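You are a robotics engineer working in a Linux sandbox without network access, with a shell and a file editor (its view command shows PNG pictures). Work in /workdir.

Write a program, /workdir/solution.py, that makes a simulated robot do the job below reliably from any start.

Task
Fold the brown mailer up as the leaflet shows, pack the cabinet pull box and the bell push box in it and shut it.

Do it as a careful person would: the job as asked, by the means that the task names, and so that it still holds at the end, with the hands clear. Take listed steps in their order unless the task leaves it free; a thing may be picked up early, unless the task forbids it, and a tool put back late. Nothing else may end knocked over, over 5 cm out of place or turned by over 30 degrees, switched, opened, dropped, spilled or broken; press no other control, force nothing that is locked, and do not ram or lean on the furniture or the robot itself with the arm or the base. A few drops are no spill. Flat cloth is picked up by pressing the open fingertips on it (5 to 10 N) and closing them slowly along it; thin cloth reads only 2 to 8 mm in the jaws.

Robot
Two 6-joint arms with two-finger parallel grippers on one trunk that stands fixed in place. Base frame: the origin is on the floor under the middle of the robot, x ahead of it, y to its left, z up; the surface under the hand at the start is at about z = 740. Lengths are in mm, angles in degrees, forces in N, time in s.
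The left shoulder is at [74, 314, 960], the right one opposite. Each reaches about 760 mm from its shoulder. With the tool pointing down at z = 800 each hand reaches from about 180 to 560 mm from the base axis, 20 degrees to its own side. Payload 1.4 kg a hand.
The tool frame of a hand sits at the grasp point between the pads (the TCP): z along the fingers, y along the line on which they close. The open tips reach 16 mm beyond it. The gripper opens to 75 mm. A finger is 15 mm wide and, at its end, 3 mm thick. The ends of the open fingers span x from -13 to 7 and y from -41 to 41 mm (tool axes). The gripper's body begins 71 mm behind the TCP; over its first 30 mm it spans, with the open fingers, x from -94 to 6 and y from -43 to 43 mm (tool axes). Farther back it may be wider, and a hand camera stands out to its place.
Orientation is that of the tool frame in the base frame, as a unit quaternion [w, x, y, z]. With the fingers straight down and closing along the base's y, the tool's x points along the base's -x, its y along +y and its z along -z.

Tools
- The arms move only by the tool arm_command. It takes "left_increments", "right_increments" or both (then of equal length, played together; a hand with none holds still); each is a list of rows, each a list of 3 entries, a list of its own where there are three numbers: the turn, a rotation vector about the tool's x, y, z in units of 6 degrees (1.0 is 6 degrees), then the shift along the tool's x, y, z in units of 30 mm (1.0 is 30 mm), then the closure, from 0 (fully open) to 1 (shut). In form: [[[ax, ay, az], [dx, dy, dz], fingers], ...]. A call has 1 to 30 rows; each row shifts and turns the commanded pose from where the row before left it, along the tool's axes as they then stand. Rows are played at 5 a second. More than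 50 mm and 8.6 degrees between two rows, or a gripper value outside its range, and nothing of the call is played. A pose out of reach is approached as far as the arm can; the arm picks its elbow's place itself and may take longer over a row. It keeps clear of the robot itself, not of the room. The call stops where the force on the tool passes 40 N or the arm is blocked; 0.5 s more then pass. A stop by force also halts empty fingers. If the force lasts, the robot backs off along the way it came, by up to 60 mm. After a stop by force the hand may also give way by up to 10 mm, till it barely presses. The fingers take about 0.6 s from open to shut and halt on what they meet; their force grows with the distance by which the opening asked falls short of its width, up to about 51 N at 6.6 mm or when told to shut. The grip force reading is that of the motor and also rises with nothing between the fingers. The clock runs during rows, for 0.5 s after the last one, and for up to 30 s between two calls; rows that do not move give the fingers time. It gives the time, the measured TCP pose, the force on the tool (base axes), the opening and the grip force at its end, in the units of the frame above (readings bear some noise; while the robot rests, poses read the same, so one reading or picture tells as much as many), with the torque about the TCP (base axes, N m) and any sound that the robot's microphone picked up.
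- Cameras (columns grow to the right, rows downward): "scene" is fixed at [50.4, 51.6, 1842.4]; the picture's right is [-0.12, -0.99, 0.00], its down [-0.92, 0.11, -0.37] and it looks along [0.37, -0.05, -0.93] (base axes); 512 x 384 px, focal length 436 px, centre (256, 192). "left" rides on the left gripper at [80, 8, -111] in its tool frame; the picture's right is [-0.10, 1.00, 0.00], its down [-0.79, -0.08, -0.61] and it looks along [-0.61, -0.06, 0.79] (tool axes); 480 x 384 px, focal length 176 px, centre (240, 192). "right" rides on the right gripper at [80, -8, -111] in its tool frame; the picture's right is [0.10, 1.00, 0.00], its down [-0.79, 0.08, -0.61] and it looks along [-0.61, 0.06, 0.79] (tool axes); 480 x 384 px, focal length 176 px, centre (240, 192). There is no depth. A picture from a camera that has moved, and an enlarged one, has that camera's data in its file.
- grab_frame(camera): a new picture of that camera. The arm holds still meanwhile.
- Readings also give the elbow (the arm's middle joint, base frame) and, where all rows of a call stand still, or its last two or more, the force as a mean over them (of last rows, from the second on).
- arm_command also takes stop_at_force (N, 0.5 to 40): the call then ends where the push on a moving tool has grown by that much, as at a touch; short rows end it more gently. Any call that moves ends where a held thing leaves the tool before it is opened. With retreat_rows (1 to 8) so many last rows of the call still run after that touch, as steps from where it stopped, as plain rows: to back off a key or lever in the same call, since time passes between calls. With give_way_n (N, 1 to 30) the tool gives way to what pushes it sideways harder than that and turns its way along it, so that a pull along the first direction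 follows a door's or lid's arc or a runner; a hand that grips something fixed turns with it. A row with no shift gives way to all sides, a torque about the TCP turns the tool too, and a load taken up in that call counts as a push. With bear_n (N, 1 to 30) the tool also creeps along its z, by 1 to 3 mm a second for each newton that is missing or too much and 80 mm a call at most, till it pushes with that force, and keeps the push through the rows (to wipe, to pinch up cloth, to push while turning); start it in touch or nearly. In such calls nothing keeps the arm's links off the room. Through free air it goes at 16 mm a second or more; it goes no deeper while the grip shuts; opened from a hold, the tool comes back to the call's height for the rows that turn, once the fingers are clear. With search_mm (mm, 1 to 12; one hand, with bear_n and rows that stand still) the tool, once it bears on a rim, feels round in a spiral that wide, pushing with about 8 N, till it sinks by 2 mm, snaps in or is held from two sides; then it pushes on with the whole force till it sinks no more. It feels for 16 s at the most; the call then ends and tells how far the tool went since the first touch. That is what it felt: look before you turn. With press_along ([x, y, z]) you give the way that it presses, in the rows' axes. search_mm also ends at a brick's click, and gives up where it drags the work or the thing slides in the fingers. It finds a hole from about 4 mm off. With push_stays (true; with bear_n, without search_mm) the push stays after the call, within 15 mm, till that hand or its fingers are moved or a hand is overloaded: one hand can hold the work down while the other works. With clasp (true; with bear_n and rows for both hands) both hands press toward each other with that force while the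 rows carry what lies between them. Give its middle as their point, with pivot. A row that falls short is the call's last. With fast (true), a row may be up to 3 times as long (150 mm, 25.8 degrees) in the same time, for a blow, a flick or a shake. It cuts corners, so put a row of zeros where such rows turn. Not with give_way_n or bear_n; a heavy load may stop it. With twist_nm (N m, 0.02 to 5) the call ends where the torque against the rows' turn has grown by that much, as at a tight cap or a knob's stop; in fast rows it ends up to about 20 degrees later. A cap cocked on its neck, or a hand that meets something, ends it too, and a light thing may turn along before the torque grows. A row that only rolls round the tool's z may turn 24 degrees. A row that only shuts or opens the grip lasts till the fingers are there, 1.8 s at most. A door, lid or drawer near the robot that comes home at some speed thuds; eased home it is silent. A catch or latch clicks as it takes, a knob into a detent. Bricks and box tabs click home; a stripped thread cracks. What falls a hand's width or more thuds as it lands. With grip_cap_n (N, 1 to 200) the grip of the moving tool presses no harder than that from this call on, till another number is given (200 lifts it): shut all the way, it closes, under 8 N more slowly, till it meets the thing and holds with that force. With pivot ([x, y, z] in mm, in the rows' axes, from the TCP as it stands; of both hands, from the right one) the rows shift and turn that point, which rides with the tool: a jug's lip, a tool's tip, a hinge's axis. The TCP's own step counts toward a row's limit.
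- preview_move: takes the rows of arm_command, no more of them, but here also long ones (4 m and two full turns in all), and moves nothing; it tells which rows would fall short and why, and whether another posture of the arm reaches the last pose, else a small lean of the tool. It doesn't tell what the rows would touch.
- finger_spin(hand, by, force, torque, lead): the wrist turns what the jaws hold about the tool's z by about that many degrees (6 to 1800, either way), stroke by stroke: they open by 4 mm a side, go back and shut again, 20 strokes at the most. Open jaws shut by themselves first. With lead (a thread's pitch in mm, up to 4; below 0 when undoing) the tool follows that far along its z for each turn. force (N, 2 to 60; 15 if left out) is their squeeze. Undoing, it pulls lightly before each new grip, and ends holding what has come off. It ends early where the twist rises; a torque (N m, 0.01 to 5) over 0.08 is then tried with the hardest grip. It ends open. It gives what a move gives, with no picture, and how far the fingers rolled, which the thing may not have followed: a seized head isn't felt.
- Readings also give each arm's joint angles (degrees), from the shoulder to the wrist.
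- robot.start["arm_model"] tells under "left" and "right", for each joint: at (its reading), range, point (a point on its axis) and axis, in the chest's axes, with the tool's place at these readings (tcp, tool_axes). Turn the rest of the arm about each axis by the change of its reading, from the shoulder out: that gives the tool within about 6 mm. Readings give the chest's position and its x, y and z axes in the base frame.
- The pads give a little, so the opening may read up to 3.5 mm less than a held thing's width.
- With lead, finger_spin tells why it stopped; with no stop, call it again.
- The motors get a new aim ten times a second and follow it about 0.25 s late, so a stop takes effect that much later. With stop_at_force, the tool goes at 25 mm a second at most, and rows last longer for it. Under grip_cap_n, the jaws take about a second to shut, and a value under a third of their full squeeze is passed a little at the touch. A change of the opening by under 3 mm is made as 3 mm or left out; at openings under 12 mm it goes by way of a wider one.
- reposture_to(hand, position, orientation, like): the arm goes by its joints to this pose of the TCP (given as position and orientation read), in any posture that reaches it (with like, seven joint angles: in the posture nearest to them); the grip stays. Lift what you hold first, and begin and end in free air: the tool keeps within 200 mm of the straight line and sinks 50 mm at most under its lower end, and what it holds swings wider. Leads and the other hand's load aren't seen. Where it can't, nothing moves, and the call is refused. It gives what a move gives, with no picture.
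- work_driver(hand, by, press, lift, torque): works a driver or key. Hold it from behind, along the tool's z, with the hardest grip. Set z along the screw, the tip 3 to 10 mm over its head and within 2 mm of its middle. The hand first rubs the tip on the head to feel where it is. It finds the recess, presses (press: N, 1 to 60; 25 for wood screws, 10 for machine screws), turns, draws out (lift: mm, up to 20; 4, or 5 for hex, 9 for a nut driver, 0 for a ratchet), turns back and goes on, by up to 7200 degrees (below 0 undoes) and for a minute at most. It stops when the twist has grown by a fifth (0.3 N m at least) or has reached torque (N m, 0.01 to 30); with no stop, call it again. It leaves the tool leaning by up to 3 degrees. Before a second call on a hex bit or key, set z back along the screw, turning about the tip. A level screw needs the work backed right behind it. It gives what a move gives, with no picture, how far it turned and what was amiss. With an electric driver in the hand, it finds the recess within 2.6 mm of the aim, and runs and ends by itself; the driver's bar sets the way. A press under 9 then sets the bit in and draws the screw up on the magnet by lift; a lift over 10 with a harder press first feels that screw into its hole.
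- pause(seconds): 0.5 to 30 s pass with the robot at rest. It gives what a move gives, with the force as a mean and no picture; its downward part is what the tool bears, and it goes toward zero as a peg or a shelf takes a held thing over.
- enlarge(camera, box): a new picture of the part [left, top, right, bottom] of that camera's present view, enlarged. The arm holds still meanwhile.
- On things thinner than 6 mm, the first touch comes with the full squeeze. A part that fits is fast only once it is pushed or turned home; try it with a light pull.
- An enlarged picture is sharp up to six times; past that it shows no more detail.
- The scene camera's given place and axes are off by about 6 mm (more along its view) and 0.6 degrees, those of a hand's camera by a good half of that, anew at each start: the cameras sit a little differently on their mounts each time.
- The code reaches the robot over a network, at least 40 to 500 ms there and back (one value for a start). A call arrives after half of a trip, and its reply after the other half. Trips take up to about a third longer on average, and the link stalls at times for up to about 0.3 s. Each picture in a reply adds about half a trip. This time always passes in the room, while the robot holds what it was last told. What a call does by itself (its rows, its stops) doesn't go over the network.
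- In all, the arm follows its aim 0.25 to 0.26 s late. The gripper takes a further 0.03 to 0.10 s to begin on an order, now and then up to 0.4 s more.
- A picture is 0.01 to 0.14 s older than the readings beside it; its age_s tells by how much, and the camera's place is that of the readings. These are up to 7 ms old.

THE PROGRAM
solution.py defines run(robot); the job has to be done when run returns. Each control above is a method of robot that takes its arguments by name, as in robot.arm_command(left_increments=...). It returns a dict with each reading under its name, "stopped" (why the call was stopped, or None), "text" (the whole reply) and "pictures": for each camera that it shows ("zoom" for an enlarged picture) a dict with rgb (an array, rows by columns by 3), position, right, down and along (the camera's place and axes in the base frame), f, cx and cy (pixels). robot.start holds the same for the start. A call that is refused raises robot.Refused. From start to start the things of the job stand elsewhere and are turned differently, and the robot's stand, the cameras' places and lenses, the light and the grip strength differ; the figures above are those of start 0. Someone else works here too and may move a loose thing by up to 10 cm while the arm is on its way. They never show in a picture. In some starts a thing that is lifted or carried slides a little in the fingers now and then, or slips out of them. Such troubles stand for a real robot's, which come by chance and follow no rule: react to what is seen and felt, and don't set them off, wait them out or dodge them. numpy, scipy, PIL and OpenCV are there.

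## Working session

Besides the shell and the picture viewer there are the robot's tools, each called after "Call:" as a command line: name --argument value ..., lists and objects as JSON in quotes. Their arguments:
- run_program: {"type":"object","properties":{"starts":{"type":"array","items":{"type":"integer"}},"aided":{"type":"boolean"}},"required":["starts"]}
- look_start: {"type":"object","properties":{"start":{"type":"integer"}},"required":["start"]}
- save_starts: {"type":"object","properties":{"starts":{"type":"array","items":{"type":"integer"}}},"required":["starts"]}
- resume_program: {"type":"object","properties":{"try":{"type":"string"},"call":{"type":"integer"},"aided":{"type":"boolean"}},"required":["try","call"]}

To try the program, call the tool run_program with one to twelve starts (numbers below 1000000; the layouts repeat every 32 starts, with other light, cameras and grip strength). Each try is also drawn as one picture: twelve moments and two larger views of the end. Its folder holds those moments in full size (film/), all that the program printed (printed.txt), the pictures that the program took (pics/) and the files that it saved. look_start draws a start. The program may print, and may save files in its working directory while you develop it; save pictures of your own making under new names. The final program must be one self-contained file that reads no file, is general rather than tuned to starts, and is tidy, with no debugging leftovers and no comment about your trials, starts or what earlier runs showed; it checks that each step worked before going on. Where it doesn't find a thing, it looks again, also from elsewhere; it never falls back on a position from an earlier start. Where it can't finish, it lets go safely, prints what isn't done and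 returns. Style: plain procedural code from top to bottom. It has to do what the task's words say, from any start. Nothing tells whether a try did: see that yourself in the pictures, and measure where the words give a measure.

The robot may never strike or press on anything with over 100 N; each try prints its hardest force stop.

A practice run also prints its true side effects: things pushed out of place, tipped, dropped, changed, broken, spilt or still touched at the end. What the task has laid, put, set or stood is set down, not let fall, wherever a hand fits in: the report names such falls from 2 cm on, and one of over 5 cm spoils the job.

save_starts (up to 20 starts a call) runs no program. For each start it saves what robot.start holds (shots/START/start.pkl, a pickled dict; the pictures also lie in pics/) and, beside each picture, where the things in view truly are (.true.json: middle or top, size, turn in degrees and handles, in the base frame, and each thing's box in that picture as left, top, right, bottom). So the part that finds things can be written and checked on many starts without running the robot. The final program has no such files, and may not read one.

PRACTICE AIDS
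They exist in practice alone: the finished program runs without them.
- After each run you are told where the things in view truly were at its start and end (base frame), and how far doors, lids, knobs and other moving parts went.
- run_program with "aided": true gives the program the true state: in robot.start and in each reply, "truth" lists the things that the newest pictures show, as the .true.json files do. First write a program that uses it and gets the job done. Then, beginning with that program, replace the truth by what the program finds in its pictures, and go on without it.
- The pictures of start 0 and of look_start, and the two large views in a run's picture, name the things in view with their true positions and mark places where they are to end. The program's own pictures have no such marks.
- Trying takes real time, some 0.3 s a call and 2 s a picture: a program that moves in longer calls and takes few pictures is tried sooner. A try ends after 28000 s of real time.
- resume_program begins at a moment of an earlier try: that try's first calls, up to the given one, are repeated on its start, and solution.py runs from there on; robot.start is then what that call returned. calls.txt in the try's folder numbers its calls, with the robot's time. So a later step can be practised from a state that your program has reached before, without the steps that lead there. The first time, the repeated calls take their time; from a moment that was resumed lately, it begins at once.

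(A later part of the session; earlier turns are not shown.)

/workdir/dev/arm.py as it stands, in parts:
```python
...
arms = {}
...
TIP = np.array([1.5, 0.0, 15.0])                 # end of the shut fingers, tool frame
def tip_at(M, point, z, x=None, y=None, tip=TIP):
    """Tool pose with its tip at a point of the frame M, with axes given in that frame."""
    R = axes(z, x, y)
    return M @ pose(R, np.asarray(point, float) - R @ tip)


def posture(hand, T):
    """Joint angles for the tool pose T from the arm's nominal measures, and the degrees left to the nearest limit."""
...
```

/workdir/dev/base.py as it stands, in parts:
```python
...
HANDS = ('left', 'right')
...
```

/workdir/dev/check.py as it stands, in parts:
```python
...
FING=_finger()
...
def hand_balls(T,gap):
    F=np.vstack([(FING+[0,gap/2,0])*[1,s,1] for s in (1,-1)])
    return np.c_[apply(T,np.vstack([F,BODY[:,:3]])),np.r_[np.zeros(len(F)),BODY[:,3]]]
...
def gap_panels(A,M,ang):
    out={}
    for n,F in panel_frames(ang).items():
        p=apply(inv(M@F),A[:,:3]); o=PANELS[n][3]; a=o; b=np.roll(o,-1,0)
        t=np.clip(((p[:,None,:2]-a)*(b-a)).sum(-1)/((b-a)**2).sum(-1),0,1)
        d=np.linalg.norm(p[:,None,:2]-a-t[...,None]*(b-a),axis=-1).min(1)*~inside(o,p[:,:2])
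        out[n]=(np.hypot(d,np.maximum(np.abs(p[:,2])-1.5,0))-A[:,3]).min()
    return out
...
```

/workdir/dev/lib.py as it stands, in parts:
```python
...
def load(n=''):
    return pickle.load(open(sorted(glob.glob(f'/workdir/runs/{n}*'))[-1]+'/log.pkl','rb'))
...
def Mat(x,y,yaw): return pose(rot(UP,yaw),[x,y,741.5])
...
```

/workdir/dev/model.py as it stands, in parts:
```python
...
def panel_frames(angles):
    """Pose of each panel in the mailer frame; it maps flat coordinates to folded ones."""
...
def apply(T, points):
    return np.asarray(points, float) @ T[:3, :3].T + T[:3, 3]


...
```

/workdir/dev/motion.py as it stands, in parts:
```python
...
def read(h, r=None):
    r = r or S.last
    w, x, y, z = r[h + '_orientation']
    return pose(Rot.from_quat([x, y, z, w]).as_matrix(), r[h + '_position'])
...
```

```bash
cd /workdir; cat dev/check.py dev/lib.py dry.py; cat dev/e12.py; cat dev/e10.py
```

```text
# clearance model (offline)
def _finger():
    P=[]
    for z in (15,10,3,-5,-15,-25,-35,-45,-55,-66):
        x0=np.interp(-z,[-15,35,52,70],[-4,-50,-94,-94]); t=np.interp(-z,[-15,12,55,70],[2.5,6.5,22,22])
        for x in np.linspace(x0,7,max(2,int((7-x0)/9))):
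            P+= [(x,0,z),(x,t,z)]
    return np.array(P,float)
FING=_finger()
BODY=np.array([(x,y,-81,10) for x in np.linspace(-84,-4,6) for y in np.linspace(-33,33,5)]+[(-44,0,z,29) for z in (-112,-125,-140)]+[(-44,0,-166,34)]
   +[(x,0,-118,14) for x in (-5,15,35,55)]+[(86,y,-118,21) for y in (-8,8)],float)
def hand_balls(T,gap):
    F=np.vstack([(FING+[0,gap/2,0])*[1,s,1] for s in (1,-1)])
    return np.c_[apply(T,np.vstack([F,BODY[:,:3]])),np.r_[np.zeros(len(F)),BODY[:,3]]]
def arm_balls(h,q,gap):
    T,ax,pt=forward(h,q); w=apply(T,[-44.3,0,-166])
    L=[(pt[1],pt[2],40),(pt[2],pt[3],38),(pt[3],w,33),(w,pt[4]+unit(pt[4]-w)*10,30)]
    return np.vstack([hand_balls(T,gap)]+[np.c_[np.linspace(a,b,int(np.linalg.norm(b-a)/25)+2),np.full(int(np.linalg.norm(b-a)/25)+2,r)] for a,b,r in L])
def gap_between(A,B):
    from scipy.spatial.distance import cdist
    return (cdist(A[:,:3],B[:,:3])-A[:,3:]-B[:,3]).min()
def gap_plate(A):
    A=A[A[:,0]<400]; A=A[np.hypot(A[:,0]-70,np.abs(A[:,1])-300)>110]
    if not len(A): return 200
    d=np.maximum(np.abs(A[:,:3]-[32,0,886])-[133,425,7],0)
    return (np.linalg.norm(d,axis=1)-A[:,3]).min()
def gap_panels(A,M,ang):
    out={}
    for n,F in panel_frames(ang).items():
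        p=apply(inv(M@F),A[:,:3]); o=PANELS[n][3]; a=o; b=np.roll(o,-1,0)
        t=np.clip(((p[:,None,:2]-a)*(b-a)).sum(-1)/((b-a)**2).sum(-1),0,1)
        d=np.linalg.norm(p[:,None,:2]-a-t[...,None]*(b-a),axis=-1).min(1)*~inside(o,p[:,:2])
        out[n]=(np.hypot(d,np.maximum(np.abs(p[:,2])-1.5,0))-A[:,3]).min()
    return out
def margin(h,q):
    lo,hi=arms[h]['range'].T
    return min((q-lo).min(),(hi-q).min(),q[2]-25)
import glob,sys,os
for _f in ('base','model','arm','dbg'): exec(open(f'/workdir/dev/{_f}.py').read())
def load(n=''):
    return pickle.load(open(sorted(glob.glob(f'/workdir/runs/{n}*'))[-1]+'/log.pkl','rb'))
exec(open('/workdir/dev/check.py').read())
class _R: pass
_r=_R(); _r.start=pickle.load(open('/workdir/shots/27/start.pkl','rb')); connect(_r)
def Mat(x,y,yaw): return pose(rot(UP,yaw),[x,y,741.5])
def ok(h,T,gap=75):
    q,m=posture(h,T); B=arm_balls(h,q,gap)
    return m,gap_plate(B),(B[len(FING)*2:,2]-B[len(FING)*2:,3]).min()-740
# kinematic dry run of solution.py: dry.py START
import sys,pickle,runpy,numpy as np,os,json,glob
from scipy.spatial.transform import Rotation as R
st=pickle.load(open(f'/workdir/shots/{sys.argv[1]}/start.pkl','rb'))
st['truth']=json.load(open(f'/workdir/shots/{sys.argv[1]}/pics/000_scene.true.json'))['things']
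os.makedirs('/tmp/dry',exist_ok=True); os.chdir('/tmp/dry')
G=runpy.run_path('/workdir/solution.py'); g=G['run'].__globals__
exec(open('/workdir/dev/check.py').read(),g)
class Robot:
    class Refused(Exception): pass
    start=st
    def __init__(s):
        s.s={k:v for k,v in st.items() if k not in('pictures','arm_model')}; s.T={}; s.n=0
        for h in('left','right'):
            w,x,y,z=st[h+'_orientation']; s.T[h]=g['pose'](R.from_quat([x,y,z,w]).as_matrix(),st[h+'_position'])
    def arm_command(s,**k):
        worst=[999,999,999,999]; n=max(len(k.get(h+'_increments') or []) for h in g['HANDS'])
        if not hasattr(s,'q'): s.q={h:g['read_joints'](h) for h in g['HANDS']}; s.gap={h:75 for h in g['HANDS']}
        TT=dict(s.T)
        for i in range(n):
            for h in g['HANDS']:
                if k.get(h+'_increments'):
                    a,d,f=k[h+'_increments'][i]; TT[h]=TT[h]@g['twist'](np.r_[np.array(d)*30,np.array(a)*6]); s.q[h]=g['inverse'](h,TT[h],s.q[h],False)[0]; s.gap[h]=75*(1-f)
            if i%2==0 or i==n-1:
                B={h:g['arm_balls'](h,s.q[h],s.gap[h]) for h in g['HANDS']}
                worst=np.minimum(worst,[g['gap_between'](B['left'],B['right']),min(map(g['gap_plate'],B.values())),g['margin']('left',s.q['left']),g['margin']('right',s.q['right'])])
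        s.n+=1
        if worst[0]<25 or worst[1]<20 or min(worst[2:])<4: print('  !! call',s.n,'arms,plate,jl,jr',np.round(worst),s.q['left'].round() if worst[2]<4 else '',s.q['right'].round() if worst[3]<4 else '')
        for h in('left','right'):
            rows=k.get(h+'_increments')
            if not rows: continue
            assert len(rows)<=30
            for a,d,f in rows:
                assert np.linalg.norm(a)*6<=8.6 and np.linalg.norm(d)*30<=50 and 0<=f<=1,(a,d,f)
                s.T[h]=s.T[h]@g['twist'](np.r_[np.array(d)*30,np.array(a)*6])
            q=g['arms'][h]['q']; T=g['forward'](h,q)[0]
            x,y,z,w=R.from_matrix(T[:3,:3]).as_quat(); s.s[h+'_orientation']=[w,x,y,z]; s.s[h+'_position']=list(T[:3,3]); s.s[h+'_joint angles']=list(np.insert(q,2,0)); s.s[h+'_finger_gap']=75*(1-f); n=len(rows)
        s.s['t']=round(s.s['t']+n*.2+.7,1); return dict(s.s,pictures={},stopped=None,text='')
    def resume(s,S):
        s.s=dict(S['last']); s.T={h:S['arms'][h]['sent'] for h in g['HANDS']}; s.q={h:S['arms'][h]['q'] for h in g['HANDS']}; s.gap={h:75*(1-S['arms'][h]['grip']) for h in g['HANDS']}
    def reposture_to(s,**k): return dict(s.s)
    def preview_move(s,**k): return dict(text="")
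    def pause(s,seconds): s.s['t']+=seconds; return dict(s.s)
    def grab_frame(s,camera): return dict(pictures=st['pictures'])
    def enlarge(s,camera,box): return dict(pictures={'zoom':st['pictures'][camera]})
r=Robot(); G['run'](r); print('dry ok, t=',r.s['t'])
def run(r):
    S=begin(r); M=true_M(); V=lambda *v: M[:3,:3]@v; h='right'; X=70
    down=axes([0,0,-1],x=[-1,0,0])
    def W(a,rr,off=0):
        R=rot([1,0,0],90)@rot([0,1,0],28)@axes([0,0,-1],x=[-1,0,0])
        return M@panel_frames({'front':a})['front']@pose(R,np.array([X,-61.5-rr,off])-R@[-4,0,15])
    def Q(Y,Z):
        R=(inv(M)@W(35,42))[:3,:3]; return M@pose(R,np.array([X,Y,Z])-R@[-4,-15,15])
    L=lambda z: tip_at(M,[-70,-30,z],[0.5,0,-1],x=[-.5,-1,0])
    arms[h]['grip']=.6
    swing({h:Q(-140,50),'left':L(40)}); move({'left':L(2)},step=10); move({'left':L(2)},push={'left':-18*UP})
    move({h:Q(-135,5)},step=10,rest=1); settle(h); move({h:Q(-112,4)},step=6); show(h,'under',M)
    move({h:W(35,42,13)},step=5); show(h,'lifted',M)
    move({h:W(35,42)},step=3,grip=1,rest=5,grip_cap_n=200); show(h,f"pinch {last[h+'_finger_gap']}",M)
    move({'left':L(2)},push={'left':0*UP}); move({'left':L(80)}); swing({'left':pose(down,[250,400,950])})
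    a0=35; mark('pinched')
    if last[h+'_finger_gap']<1 and not robot.dry: return
    def rep(tag):
        Tm=inv(M)@tool_pose(h); Tc=inv(M)@arms[h]['sent']@inv(read_pose(h))@tool_pose(h)
        ang=lambda T: np.degrees(np.arctan2(T[1,1],T[2,1]))
        tq=M[:3,:3].T@last[h+'_wrist_torque']; F=M[:3,:3].T@last[h+'_ft_force']
        print(tag,'tool %.1f cmd %.1f tq %.2f'%(ang(Tm),ang(Tc),tq[0]),'F',F[1:],'gap',last[h+'_finger_gap'],tstr())
    move({h:W(35,42)},push={h:V(0,0,-6)})
    for a in (45,60,45,35,60,75,90,75,60,45,35,90,90.1,60,45,35,90,104,90,75,60,45):
        move({h:[W(b,42) for b in np.linspace(a0,a,2+int(abs(a-a0)/8))[1:]]},turn=4,rest=2); rep(a); a0=a
        if a==90.1: last.update(robot.pause(seconds=25)); rep('held')
    move({h:aim(h)},push={h:V(0,0,0)}); move({h:aim(h)},grip=.5,rest=3); move({h:W(a0,100)},step=10); print('free',tstr())
def run(r):
    begin(r); use_cal(27)
    down=axes([0,0,-1],x=[-1,0,0])
    swing({h:pose(down,[250,-SIDE[h]*400,950]) for h in HANDS})
    snap('scene')
    M=true_M(); V=lambda *v: M[:3,:3]@v
    h='right'; A=np.array([7,-38.5,15]); B=np.array([7,37.5,15])
    R0=rot([0,1,0],28)@axes([0,0,-1],x=[1,0,0])
    def P(a,z=1.5):
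        R=rot([-1,0,0],a)@R0
        return M@pose(R,np.array([45,-54,z])-R@A)
    swing({h:P(-3.5,50)})
    for top in (26,36):
        move({h:P(-3.5,8)},step=15,rest=2,grip=0); settle(h)
        arms[h]['tip']=np.array([7,-10,15])
        move({h:P(-3.5)},step=3); move({h:P(-3.5)},push={h:V(0,0,-8)},rest=1)
        arms[h]['tip']=np.array([7,-20,15])
        move({h:P(-3.5)},push={h:V(0,0,-20)},rest=1)
        move({h:P(-3.5)},grip=1,rest=8,grip_cap_n=12)
        arms[h]['tip']=A
        move({h:P(top)},turn=3); show(h,f"    {last[h+'_finger_force']} {last[h+'_finger_gap']}",M,B)
        move({h:aim(h)},grip=0,rest=3); move({h:P(10)})
        move({h:aim(h)},push={h:V(0,0,0)}); move({h:P(0,20)},rest=1); print('   free',tstr())
    arms[h]['tip']=TIP
    mark('bent')
    M=true_M(); M2=pose(rot(UP,-45),[425,10,741.5]); arms['left']['grip']=arms['right']['grip']=1
    D=lambda M,z: {k:pose(axes([.15,SIDE[k]*.25,-1],x=[-1,0,0]),[0,0,0]) for k in HANDS}
    def D(M,z):
        out={}
        for k in HANDS:
            R=axes([.2,SIDE[k]*.25,-1],x=[-1,0,0]); out[k]=pose(R,apply(M,[SIDE[k]*85,-SIDE[k]*15,z])-R@TIP)
        return out
    move({h:shifted(aim(h),[0,0,40])}); swing(D(M,40)); move(D(M,2),step=10); move(D(M,2),push={k:-8*UP for k in HANDS})
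    G=M2
    for i in range(2):
        move(D(G,2),step=8,rest=1); print('turned',tstr())
        if not robot.dry: G=M2@inv(true_M())@G
    move({k:aim(k) for k in HANDS},push={k:0*UP for k in HANDS}); move({k:shifted(aim(k),[0,0,70]) for k in HANDS},step=15)
    M=true_M() if not robot.dry else M2
    mark('turned')
    if true_angles()['front']<8 and not robot.dry: return
    def W(a,rr,off=0):
        R=rot([1,0,0],90)@rot([0,1,0],-27)@axes([0,0,-1],x=[-1,0,0])
        return M@panel_frames({'front':a})['front']@pose(R,np.array([X,-61.5-rr,off])-R@[7,0,15])
    X=50; swing({h:pose(down,[250,-400,950])}); h='left'
    def Q(Y,Z):
        R=(inv(M)@W(35,38))[:3,:3]; return M@pose(R,np.array([X,Y,Z])-R@[7,-15,15])
    arms[h]['grip']=.6
    swing({h:Q(-140,50)}); move({h:Q(-135,5)},step=10,rest=1); settle(h); move({h:Q(-108,4)},step=6); show(h,'under',M)
    move({h:W(35,38,13)},step=5); show(h,'lifted',M)
    move({h:W(35,38)},step=3,grip=1,rest=5,grip_cap_n=200); show(h,f"pinch {last[h+'_finger_gap']}",M)
    a0=35; mark('pinched')
    if last[h+'_finger_gap']<1 and not robot.dry: return
    def rep(tag):
        Tm=inv(M)@tool_pose(h); Tc=inv(M)@arms[h]['sent']@inv(read_pose(h))@tool_pose(h)
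        ang=lambda T: np.degrees(np.arctan2(T[1,1],T[2,1]))
        print(tag,'tool %.1f cmd %.1f'%(ang(Tm),ang(Tc)),'tq',(M[:3,:3].T@last[h+'_wrist_torque']).round(2).tolist(),'F',M[:3,:3].T@last[h+'_ft_force'],'gap',last[h+'_finger_gap'],tstr())
    move({h:W(35,38)},push={h:V(0,0,-5)})
    for a in (45,60,45,35,75,90,75,60,45,35,90,90.1,60,45,110,125,110,90,75,60,45):
        move({h:[W(b,38) for b in np.linspace(a0,a,2+int(abs(a-a0)/8))[1:]]},turn=4,rest=2); rep(a); a0=a
        if a==90.1: last.update(r.pause(seconds=25)); rep('held')
    move({h:aim(h)},push={h:V(0,0,0)}); move({h:aim(h)},grip=.5,rest=3); move({h:W(a0,100)},step=10); print('free',tstr())
```

```bash
cd /workdir; cat dev/flatfit.py dev/cal2.py; cat sheet.py film.py p.sh; ls runs
```

```text
exec(open('/workdir/dev/motion.py').read()); exec(open('/workdir/dev/model.py').read())
import pickle,glob
from scipy.ndimage import map_coordinates
def brown(pic):
    im=cv2.GaussianBlur(pic['rgb'].astype('f4'),(0,0),0.7)
    return (im[...,0]-im[...,2])/(im.sum(-1)+60), im.mean(-1)
def twist(d):
    return pose(Rot.from_rotvec(d[3:]).as_matrix(),d[:3])
def flatfit(pic,M,verbose=False):
    """returns camera<-mailer"""
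    B,L=brown(pic); T=inv(camera_pose(pic))@M
    im=cv2.GaussianBlur(pic['rgb'].astype('f4'),(0,0),0.7); RB=im[...,0]-im[...,2]
    keep=~RIM_SLIT; at=RIM_AT[keep]; out=RIM_OUT[keep]
    for rng_ in (25,18,12,8,5,3,3,2):
        cam=inv(T)[:3,3]; P=at.copy(); P[:,2]=np.where(((cam-at)*out).sum(1)>0,-1.5,1.5)
        q=apply(T,P); uv=to_pixels(pic,q); tan=np.cross([0,0,1],out)
        t=to_pixels(pic,apply(T,P+tan))-uv; n=np.stack([t[:,1],-t[:,0]],1); n/=np.linalg.norm(n,axis=1,keepdims=True)+1e-9
        n*=np.sign(((to_pixels(pic,apply(T,P+out))-uv)*n).sum(1))[:,None]
        s=np.arange(-rng_-2,rng_+2.1,0.5); pts=uv[:,None]+s[None,:,None]*n[:,None]
        g=lambda I:map_coordinates(I,[pts[...,1],pts[...,0]],order=1,cval=np.nan)
        b=g(B); l=g(L); rb=g(RB)
        score=(b[:,:-8]-b[:,8:]); score[(l[:,8:]<48)|np.isnan(score)]=0
        j=score.argmax(1); ok=(score.max(1)>0.06)&(q[:,2]>20)
        d=np.nan_to_num(np.maximum(rb[:,:-1]-rb[:,1:],0))**2; sm=(s[:-1]+s[1:])/2
        w=d*(np.abs(sm[None]-s[j+4][:,None])<2); e=(w*sm).sum(1)/(w.sum(1)+1e-9)
        z=q[:,2:]; dq=np.c_[n*pic['f']/z,-(n*q[:,:2]).sum(1,keepdims=True)*pic['f']/z**2]
        J=np.c_[dq,np.cross(q,dq)][ok]; e=e[ok]; x=np.zeros(6)
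        for it in range(6):
            r=e-J@x; W=1/(1+(r/max(0.4,rng_/6))**2)
            x=np.linalg.solve(J.T@(J*W[:,None])+np.diag([1/100]*3+[100]*3),J.T@(W*e))
        T=twist(x)@T
    return T,ok.sum(),np.median(np.abs(r)),uv[ok]
def mailer_truth(tr):
    m=[t for t in tr if t['name']=='brown mailer'][0]
    A=[];Bq=[]
    key={'wall top':'top','outer wall':'outer','inner wall':'inner','lid wing':'wing','front wall':'front','back wall':'back','tuck flap':'flap'}
    yaw=m['yaw']; ys=[yaw]
    M=pose(rot([0,0,1],yaw),[*m['centre'][:2],741.5])
    return M
if __name__=='__main__':
  for st in (15,11,27):
    D=pickle.load(open(f'/workdir/runs/007_start{st}/log.pkl','rb')); M=mailer_truth(D['start']['truth'])
    for e in D['log'][1:]:
        T,n,res,uv=flatfit(e['pic'],M); h=e['cam']
        C=camera_pose(e['pic']); Ct=M@inv(T); Tr=read(h,e['state']); Tt=Ct@inv(C)@Tr
        e['true']=Tt; e['n']=n; e['res']=res
        if st==15: print(st,h,n,round(res,2),'dp',Tt[:3,3]-Tr[:3,3],'dcam',Ct[:3,3]-C[:3,3],'dR',np.degrees(Rot.from_matrix(Tt[:3,:3]@Tr[:3,:3].T).as_rotvec()),np.array(e['state'][h+'_joint angles']))
    pickle.dump(D,open(f'/workdir/dev/cal{st}.pkl','wb'))
exec(open('/workdir/dev/lib.py').read())
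class R: pass
np.set_printoptions(precision=2)
for st in (11,15,27):
    D=pickle.load(open(f'/workdir/dev/cal{st}.pkl','rb')); r=R(); r.start=D['start']; connect(r)
    out={}
    for h in HANDS:
        E=[e for e in D['log'][1:] if e['cam']==h and e['n']>100 and e['res']<0.3]
        Q=[];C=[];W=[]
        for e in E:
            last.update(e['state']); Q.append(read_joints(h)); c=inv(read_pose(h))@camera_pose(e['pic']); C.append(c); W.append(e['true']@c)
        def res(x,raw=False):
            o=[]
            for q,c,w in zip(Q,C,W):
                P=forward(h,q+joint_error(h,q,x[:6]))[0]@c@twist(x[6:12])
                o.append(np.r_[P[:3,3]-w[:3,3],rotvec(P[:3,:3]@w[:3,:3].T)])
            o=np.array(o)
            return o if raw else np.r_[(o*[1,1,1,3,3,3]).ravel(),x[:6]/3,x[6:9]/3,x[9:12]/.4]
        x=least_squares(res,np.zeros(12)).x; out[h]=(x[:6].round(2).tolist(),x[6:].round(2).tolist()); print(res(x,True).std(0))
    print(st,out)
import sys,glob,numpy as np,cv2
# usage: sheet.py run|last cols [scale] [ids or a:b]
d=sorted(glob.glob('/workdir/runs/*'))[-1] if sys.argv[1]=='last' else sorted(glob.glob(f'/workdir/runs/{sys.argv[1]}*'))[-1]
c=int(sys.argv[2]); sc=float(sys.argv[3]) if len(sys.argv)>3 else 1
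fs=[f for f in sorted(glob.glob(d+'/pics/*.png'),key=lambda f:int(f.split('/')[-1].split('_')[0])) if '/000_' not in f]
sel=sys.argv[4:]
if sel and sel[0].isalpha():
    fs=[f for f in fs if sel[0] in f.split('/')[-1]]; sel=sel[1:]
if sel:
    if ':' in sel[0]: fs=eval('fs['+sel[0]+']')
    else: fs=[f for f in fs if str(int(f.split('/')[-1].split('_')[0])) in sel]
ims=[]
for f in fs:
    im=cv2.imread(f); t=np.zeros((384,512,3),np.uint8); t[:im.shape[0],:im.shape[1]]=im[:384,:512]
    t=cv2.resize(t,None,fx=sc,fy=sc,interpolation=cv2.INTER_AREA)
    cv2.putText(t,f.split('/')[-1][:-4],(2,14),0,0.5,(0,255,255),1); ims.append(t)
while len(ims)%c: ims.append(ims[0]*0)
cv2.imwrite('/workdir/pics/s.png',np.vstack([np.hstack(ims[i:i+c]) for i in range(0,len(ims),c)]))
print(d,len(fs))
import sys,glob,numpy as np,cv2
# film.py run cols scale x0 y0 x1 y1 [idx...]
d=sorted(glob.glob('/workdir/runs/'+('' if sys.argv[1]=='last' else sys.argv[1])+'*'))[-1]
c=int(sys.argv[2]); sc=float(sys.argv[3]); x0,y0,x1,y1=map(int,sys.argv[4:8])
fs=sorted(glob.glob(d+'/film/*.png'))
if sys.argv[8:]: fs=[fs[int(i)] for i in sys.argv[8:]]
ims=[]
for f in fs:
    t=cv2.resize(cv2.imread(f)[y0:y1,x0:x1],None,fx=sc,fy=sc,interpolation=cv2.INTER_CUBIC); t=(255*(t/255.)**.75).astype('u1')
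    cv2.putText(t,f.split('/')[-1][:-4],(2,14),0,0.5,(0,255,255),1); ims.append(t)
while len(ims)%c: ims.append(ims[0]*0)
cv2.imwrite('/workdir/pics/s.png',np.vstack([np.hstack(ims[i:i+c]) for i in range(0,len(ims),c)])); print(cv2.imread(fs[0]).shape)
#!/bin/bash
cat $(ls -d /workdir/runs/${1}* | tail -1)/printed.txt
002_start1
004_start15
005_start15
006_start15
007_start11
007_start15
007_start27
008_start11
009_start11
010_start11
011_start11
012_start11
013_start11
014_start11
015_start11
016_start27
017_start27
018_start27
019_start27
020_start27
021_start27
022_start27
023_start27
024_start27
025_start27
026_start27
```

View /workdir/start0/pics/000_scene.png

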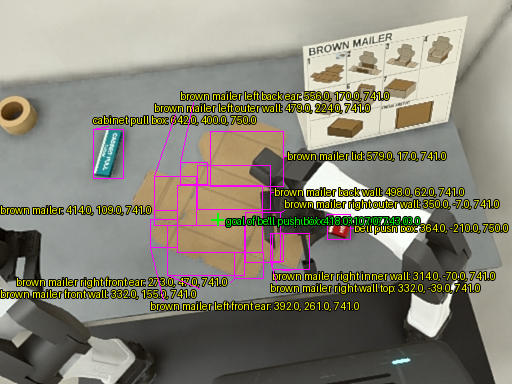

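```bash
cd /workdir
python3 - <<'EOF'
import json
for s in range(32):
    T=json.load(open(f'/workdir/shots/{s}/pics/000_scene.true.json'))['things']
    o=[]
    for t in T:
        if t['name'].startswith('brown mailer ') or 'goal' in t['name']: continue
        c=t.get('centre') or t.get('top'); o.append(f"{t['name'][:6]} {c[0]:.0f},{c[1]:.0f},{t.get('yaw',0):.0f}")
    print(s,' | '.join(sorted(o)))
EOF
python3 - <<'EOF'
import cv2,numpy as np
ims=[]
for s in range(32):
    im=cv2.resize(cv2.imread(f'/workdir/shots/{s}/pics/000_scene.png'),(256,192),interpolation=cv2.INTER_AREA); cv2.putText(im,str(s),(2,14),0,0.5,(0,255,255),1); ims.append(im)
while len(ims)%6: ims.append(ims[0]*0)
cv2.imwrite('/workdir/pics/s.png',np.vstack([np.hstack(ims[i:i+6]) for i in range(0,len(ims),6)]))
EOF
```

```text
0 bell p 364,-210,153 | brown  414,109,-119 | cabine 642,400,165
1 bell p 390,-476,-97 | brown  374,-66,-78 | cabine 661,276,-17
2 bell p 397,-181,-169 | brown  279,56,-102 | cabine 412,451,-149
3 bell p 419,-242,-81 | brown  417,80,-58 | cabine 350,449,-138
4 bell p 473,-376,-58 | brown  332,-99,-89 | cabine 639,203,-76
5 bell p 343,-254,126 | brown  477,99,164 | cabine 671,368,0
6 bell p 514,-380,79 | brown  477,23,144 | cabine 504,332,-94
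7 bell p 436,-218,31 | brown  287,52,-92 | cabine 403,385,-64
8 bell p 307,-234,-23 | brown  364,196,-88 | cabine 446,479,-66
9 bell p 451,-295,76 | brown  371,84,179 | cabine 496,420,106
10 bell p 424,-368,-161 | brown  368,-38,137 | cabine 583,377,-25
11 bell p 494,-270,17 | brown  369,14,-94 | cabine 390,347,-19
12 bell p 337,-103,-112 | brown  552,121,91 | cabine 443,459,90 | leafle 719,-298,-97
13 bell p 544,-178,-37 | brown  284,79,-105 | cabine 535,366,-61
14 bell p 433,-315,84 | brown  277,-24,-106 | cabine 480,256,-47
15 bell p 520,-268,74 | brown  367,112,-91 | cabine 473,466,-127 | leafle 726,-380,-96
16 bell p 292,-315,58 | brown  273,1,-114 | cabine 494,274,155
17 bell p 370,-428,-163 | brown  384,-94,102 | cabine 329,207,31
18 bell p 505,-353,88 | brown  363,86,-100 | cabine 467,447,-131
19 bell p 450,-348,76 | brown  317,-51,28 | cabine 490,279,149 | leafle 662,-449,-73
20 bell p 427,-357,77 | brown  417,-41,-74 | cabine 576,367,-140
21 bell p 286,-301,-39 | brown  288,41,-126 | cabine 473,355,151
22 bell p 401,-363,46 | brown  437,-9,-48 | cabine 297,267,-173
23 bell p 397,-279,-157 | brown  361,188,-101 | cabine 562,427,-75 | leafle 656,-279,-96
24 bell p 513,-238,66 | brown  335,-30,-83 | cabine 525,218,-19
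25 bell p 427,-230,-174 | brown  339,65,-80 | cabine 558,447,70
26 bell p 315,-433,-126 | brown  377,66,-62 | cabine 465,366,50
27 bell p 556,-218,-144 | brown  400,18,-85 | cabine 483,303,154 | leafle 755,-404,-91
28 bell p 461,-389,-6 | brown  336,-106,-53 | cabine 296,257,60
29 bell p 342,-195,-144 | brown  492,73,94 | cabine 418,351,30
30 bell p 386,-259,37 | brown  391,297,-161 | cabine 277,515,-12
31 bell p 420,-311,102 | brown  382,57,-92 | cabine 458,506,-18 | leafle 645,-328,-77
```

View /workdir/pics/s.png

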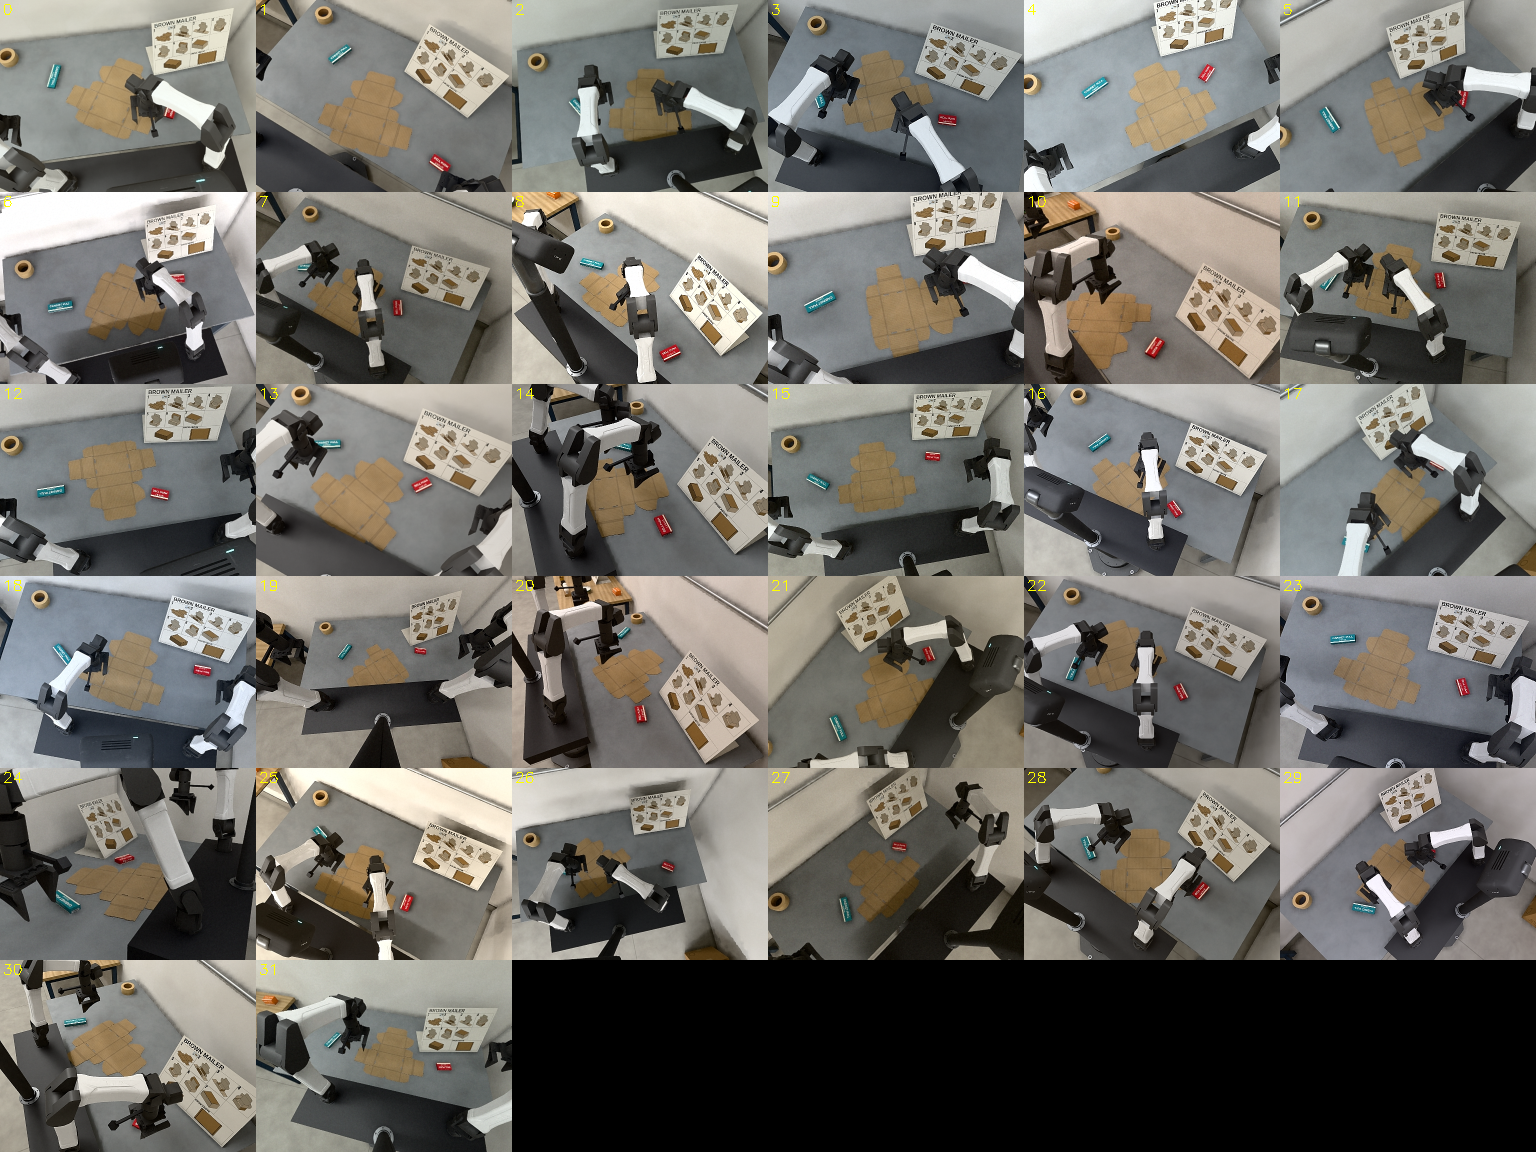

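```bash
cd /workdir; cat > t.py <<'EOF'
exec(open('/workdir/dev/lib.py').read())
def earpose(M,wall,a,e,psi,at=(-116,38),off=0):
    sy=1 if wall=='back' else -1
    F=panel_frames({wall:a,'left '+wall+' ear':e})['left '+wall+' ear']
    p=np.radians(psi); z=np.array([np.sin(p),-sy*np.cos(p),0]); x=np.array([np.cos(p),sy*np.sin(p),0])
    return tip_at(M@F,[at[0],sy*(61.5+at[1]),off],z,x=x)
M=Mat(400,0,-50)
for psi in (30,38,45,52):
  print('psi',psi)
  for a,e in ((0,40),(0,50),(15,40),(30,30),(45,20),(60,10),(90,0),(120,-10),(140,-15),(140,-25),(145,-30)):
    T=earpose(M,'back',a,e,psi); B=hand_balls(T,3); nf=2*len(FING)
    far=np.linalg.norm(B[:,:3]-apply(T,TIP),axis=1)>35
    g=gap_panels(B[nf:],M,{'back':a,'left back ear':e}); gf=gap_panels(B[:nf],M,{'back':a,'left back ear':e})
    print(a,e,'table %.0f'%((B[far,2]-B[far,3]).min()-743),'body-wing %.0f'%min(g['left wing'],g['lid'],g['flap']),'fing-wing %.0f'%gf['left wing'],'jm %.0f %.0f'%(posture('left',T)[1],posture('left',earpose(M,'front',a,e,psi))[1]),end=' | ')
    if a in(30,120): print()
  print()
EOF
python3 t.py
```

```text
psi 30
0 40 table -19 body-wing 1 fing-wing 19 jm -39 -57 | 0 50 table -17 body-wing -0 fing-wing 23 jm -52 -46 | 15 40 table 31 body-wing 1 fing-wing 19 jm -54 -38 | 30 30 table 42 body-wing 2 fing-wing 16 jm -53 -38 | 
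45 20 table 42 body-wing 3 fing-wing 15 jm -48 -44 | 60 10 table 41 body-wing 2 fing-wing 13 jm -39 -53 | 90 0 table 46 body-wing 1 fing-wing 11 jm -33 -60 | 120 -10 table 41 body-wing 2 fing-wing 13 jm -23 -56 | 
140 -15 table 35 body-wing 3 fing-wing 14 jm -16 -57 | 140 -25 table 44 body-wing 2 fing-wing 15 jm -6 -43 | 145 -30 table 45 body-wing 2 fing-wing 16 jm -1 -39 | 
psi 38
0 40 table -5 body-wing 12 fing-wing 25 jm -52 -34 | 0 50 table 0 body-wing 14 fing-wing 27 jm -60 -28 | 15 40 table 34 body-wing 12 fing-wing 25 jm -58 -23 | 30 30 table 40 body-wing 10 fing-wing 23 jm -61 -26 | 
45 20 table 38 body-wing 9 fing-wing 23 jm -55 -35 | 60 10 table 29 body-wing 8 fing-wing 21 jm -45 -47 | 90 0 table 33 body-wing 7 fing-wing 21 jm -33 -61 | 120 -10 table 29 body-wing 8 fing-wing 21 jm -18 -50 | 
140 -15 table 31 body-wing 9 fing-wing 22 jm -9 -45 | 140 -25 table 40 body-wing 9 fing-wing 23 jm 1 -33 | 145 -30 table 43 body-wing 10 fing-wing 23 jm 6 -29 | 
psi 45
0 40 table 7 body-wing 20 fing-wing 29 jm -59 -17 | 0 50 table 15 body-wing 25 fing-wing 30 jm -49 -14 | 15 40 table 36 body-wing 20 fing-wing 29 jm -48 -12 | 30 30 table 38 body-wing 16 fing-wing 27 jm -52 -17 | 
45 20 table 30 body-wing 13 fing-wing 27 jm -61 -28 | 60 10 table 16 body-wing 12 fing-wing 26 jm -50 -42 | 90 0 table 18 body-wing 13 fing-wing 26 jm -34 -61 | 120 -10 table 16 body-wing 12 fing-wing 26 jm -15 -45 | 
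140 -15 table 21 body-wing 13 fing-wing 26 jm -4 -36 | 140 -25 table 36 body-wing 15 fing-wing 27 jm 5 -25 | 145 -30 table 40 body-wing 16 fing-wing 27 jm 11 -20 | 
psi 52
0 40 table 19 body-wing 29 fing-wing 31 jm -45 -4 | 0 50 table 28 body-wing 36 fing-wing 32 jm -37 -3 | 15 40 table 37 body-wing 29 fing-wing 31 jm -37 -3 | 30 30 table 35 body-wing 23 fing-wing 30 jm -42 -10 | 
45 20 table 20 body-wing 18 fing-wing 30 jm -53 -22 | 60 10 table 4 body-wing 16 fing-wing 29 jm -57 -37 | 90 0 table 4 body-wing 17 fing-wing 29 jm -36 -61 | 120 -10 table 4 body-wing 16 fing-wing 29 jm -13 -40 | 
140 -15 table 12 body-wing 17 fing-wing 29 jm -7 -28 | 140 -25 table 30 body-wing 20 fing-wing 30 jm 9 -18 | 145 -30 table 36 body-wing 23 fing-wing 30 jm 12 -13 | 
```

```bash
cd /workdir; cat > t.py <<'EOF'
exec(open('/workdir/dev/lib.py').read())
def earpose(M,wall,a,e,psi,at=(-116,38),off=0):
    sy=1 if wall=='back' else -1
    F=panel_frames({wall:a,'left '+wall+' ear':e})['left '+wall+' ear']
    p=np.radians(psi); z=np.array([np.sin(p),-sy*np.cos(p),0]); x=np.array([np.cos(p),sy*np.sin(p),0])
    return tip_at(M@F,[at[0],sy*(61.5+at[1]),off],z,x=x)
print(arms['left']['range'].T)
M=Mat(400,0,-50); S=((0,45),(30,30),(60,15),(90,0),(120,-15),(142,-25))
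for a,e in S: print(a,e,posture('left',earpose(M,'back',a,e,48))[0].round(),posture('left',earpose(M,'front',a,e,48))[0].round())
for wall in('back','front'):
  print(wall)
  for yaw in (-15,-30,-45,-60,-75,-90,-105):
    print(yaw,[ (x,y,int(m)) for x in range(330,520,40) for y in range(-200,201,50) for m in [min(posture('left',earpose(Mat(x,y,yaw),wall,a,e,48))[1] for a,e in S)] if m>0])
EOF
python3 t.py
```

```text
[[-148.  -88.    2.  -88.    2. -118.]
 [ 173.  118.  175.   88.  178.  118.]]
0 45 [   1.   45.  112.   40.   33. -166.] [ 78.  31. 145. -12. 147. 128.]
30 30 [   5.   30.  141.   -6.   43. -166.] [ 66.  27. 163. -48. 124. 132.]
60 15 [  9.  31. 155. -39.  53. 178.] [ 55.  37. 170. -73. 103. 151.]
90 0 [ 12.  36. 161. -58.  63. 153.] [ 48.  43. 171. -82.  88. 179.]
120 -15 [ 18.  35. 163. -64.  76. 126.] [  41.   36.  170.  -71.   74. -154.]
142 -25 [ 27.  33. 165. -67.  92. 110.] [  33.   30.  165.  -54.   59. -140.]
back
-15 []
-30 []
-45 []
-60 []
-75 []
-90 []
-105 []
front
-15 []
-30 []
-45 []
-60 []
-75 [(450, 200, 3), (490, 200, 2)]
-90 [(330, 200, 13), (370, 150, 1), (370, 200, 13), (410, 100, 2), (410, 150, 7), (410, 200, 12), (450, 100, 3), (450, 150, 11), (450, 200, 5), (490, 100, 2), (490, 150, 5)]
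-105 [(330, 50, 0), (330, 100, 7), (330, 150, 15), (330, 200, 10), (370, 0, 2), (370, 50, 9), (370, 100, 13), (370, 150, 8), (370, 200, 3), (410, 0, 3), (410, 50, 10), (410, 100, 6), (410, 150, 0), (450, 0, 3), (450, 50, 1)]
```

```bash
cd /workdir; cat > t.py <<'EOF'
exec(open('/workdir/dev/lib.py').read())
def earpose(M,wall,a,e,psi,at=(-116,38),off=0):
    sy=1 if wall=='back' else -1
    F=panel_frames({wall:a,'left '+wall+' ear':e})['left '+wall+' ear']
    p=np.radians(psi); z=np.array([np.sin(p),-sy*np.cos(p),0]); x=np.array([np.cos(p),sy*np.sin(p),0])
    return tip_at(M@F,[at[0],sy*(61.5+at[1]),off],z,x=x)
S=((0,45),(30,30),(60,15),(90,0),(120,-15),(142,-25))
for h in HANDS:
 for n0,n1 in ((0,6),(0,4),(2,6)):
  print(h,n0,n1)
  P=[earpose(np.eye(4),'back',a,e,48) for a,e in S[n0:n1]]
  for yaw in range(-180,180,15):
    L=[ (int(m),x,y) for x in range(330,520,40) for y in range(-200,201,50) for m in [min(posture(h,Mat(x,y,yaw)@p)[1] for p in P)] if m>0]
    if L: print('  ',yaw,len(L),sorted(L)[::-1][:4])
EOF
python3 t.py
```

```text
left 0 6
   15 5 [(7, 330, -50), (6, 330, 0), (2, 370, -100), (1, 370, -50)]
   30 11 [(13, 330, 50), (12, 370, 50), (7, 410, 50), (4, 450, 0)]
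   45 12 [(17, 330, 150), (11, 370, 150), (9, 410, 150), (8, 450, 150)]
   60 7 [(13, 330, 200), (12, 370, 200), (10, 410, 200), (7, 450, 200)]
   75 1 [(1, 330, 200)]
left 0 4
   -15 2 [(3, 330, -200), (2, 330, -150)]
   0 14 [(30, 330, -200), (24, 330, -150), (22, 370, -200), (21, 370, -150)]
   15 24 [(30, 410, -100), (29, 450, -100), (29, 330, -100), (28, 370, -100)]
   30 24 [(30, 490, 0), (27, 450, -50), (26, 490, -50), (26, 450, 0)]
   45 23 [(26, 490, 100), (24, 330, 100), (23, 490, 50), (23, 370, 100)]
   60 15 [(27, 330, 200), (24, 490, 200), (22, 370, 200), (21, 450, 200)]
   75 6 [(13, 330, 200), (12, 370, 200), (10, 410, 200), (7, 450, 200)]
left 2 6
   -105 11 [(21, 330, 50), (16, 370, 0), (16, 330, 0), (15, 330, 100)]
   -90 20 [(26, 330, 150), (21, 330, 100), (20, 370, 150), (20, 370, 100)]
   -75 15 [(29, 330, 200), (25, 370, 200), (22, 410, 200), (20, 330, 150)]
   -60 7 [(17, 330, 200), (14, 370, 200), (9, 410, 200), (7, 330, 150)]
   -45 1 [(0, 370, 200)]
   15 9 [(7, 330, 50), (7, 330, 0), (7, 330, -50), (6, 330, 100)]
   30 16 [(17, 330, 100), (16, 330, 150), (14, 330, 200), (13, 330, 50)]
   45 14 [(22, 330, 200), (17, 370, 150), (17, 330, 150), (16, 370, 200)]
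   60 7 [(13, 330, 200), (12, 370, 200), (10, 410, 200), (7, 450, 200)]
   75 1 [(1, 330, 200)]
right 0 6
   75 2 [(3, 450, -200), (2, 490, -200)]
   90 11 [(13, 370, -200), (13, 330, -200), (12, 410, -200), (11, 450, -150)]
   105 15 [(15, 330, -150), (13, 370, -100), (10, 410, -50), (10, 330, -200)]
   120 9 [(10, 330, 0), (8, 330, -50), (7, 330, 50), (5, 330, -100)]
right 0 4
   75 5 [(11, 490, -200), (6, 490, -150), (4, 490, -50), (3, 450, -200)]
   90 20 [(25, 490, -200), (23, 490, -150), (23, 450, -200), (20, 490, -100)]
   105 41 [(36, 490, 50), (31, 490, 0), (29, 490, 100), (28, 450, 50)]
   120 30 [(34, 370, 150), (29, 370, 100), (28, 410, 100), (28, 370, 200)]
   135 9 [(16, 330, 150), (16, 330, 100), (14, 330, 50), (11, 330, 0)]
right 2 6
   -60 2 [(6, 330, -200), (3, 370, -200)]
   -45 10 [(23, 410, -200), (23, 370, -200), (22, 330, -200), (18, 450, -200)]
   -30 18 [(28, 330, -150), (27, 330, -200), (22, 370, -150), (20, 370, -100)]
   -15 15 [(21, 330, -50), (20, 330, -100), (19, 330, -150), (16, 330, 0)]
   0 7 [(7, 330, 50), (7, 330, 0), (7, 330, -50), (7, 330, -100)]
   60 2 [(6, 330, -200), (0, 370, -200)]
   75 7 [(17, 330, -200), (12, 370, -200), (8, 410, -200), (7, 330, -150)]
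   90 14 [(22, 330, -200), (17, 370, -200), (17, 330, -150), (14, 370, -150)]
   105 16 [(18, 330, -100), (15, 330, -150), (13, 370, -100), (10, 410, -50)]
   120 9 [(10, 330, 0), (8, 330, -50), (7, 330, 50), (5, 330, -100)]
```

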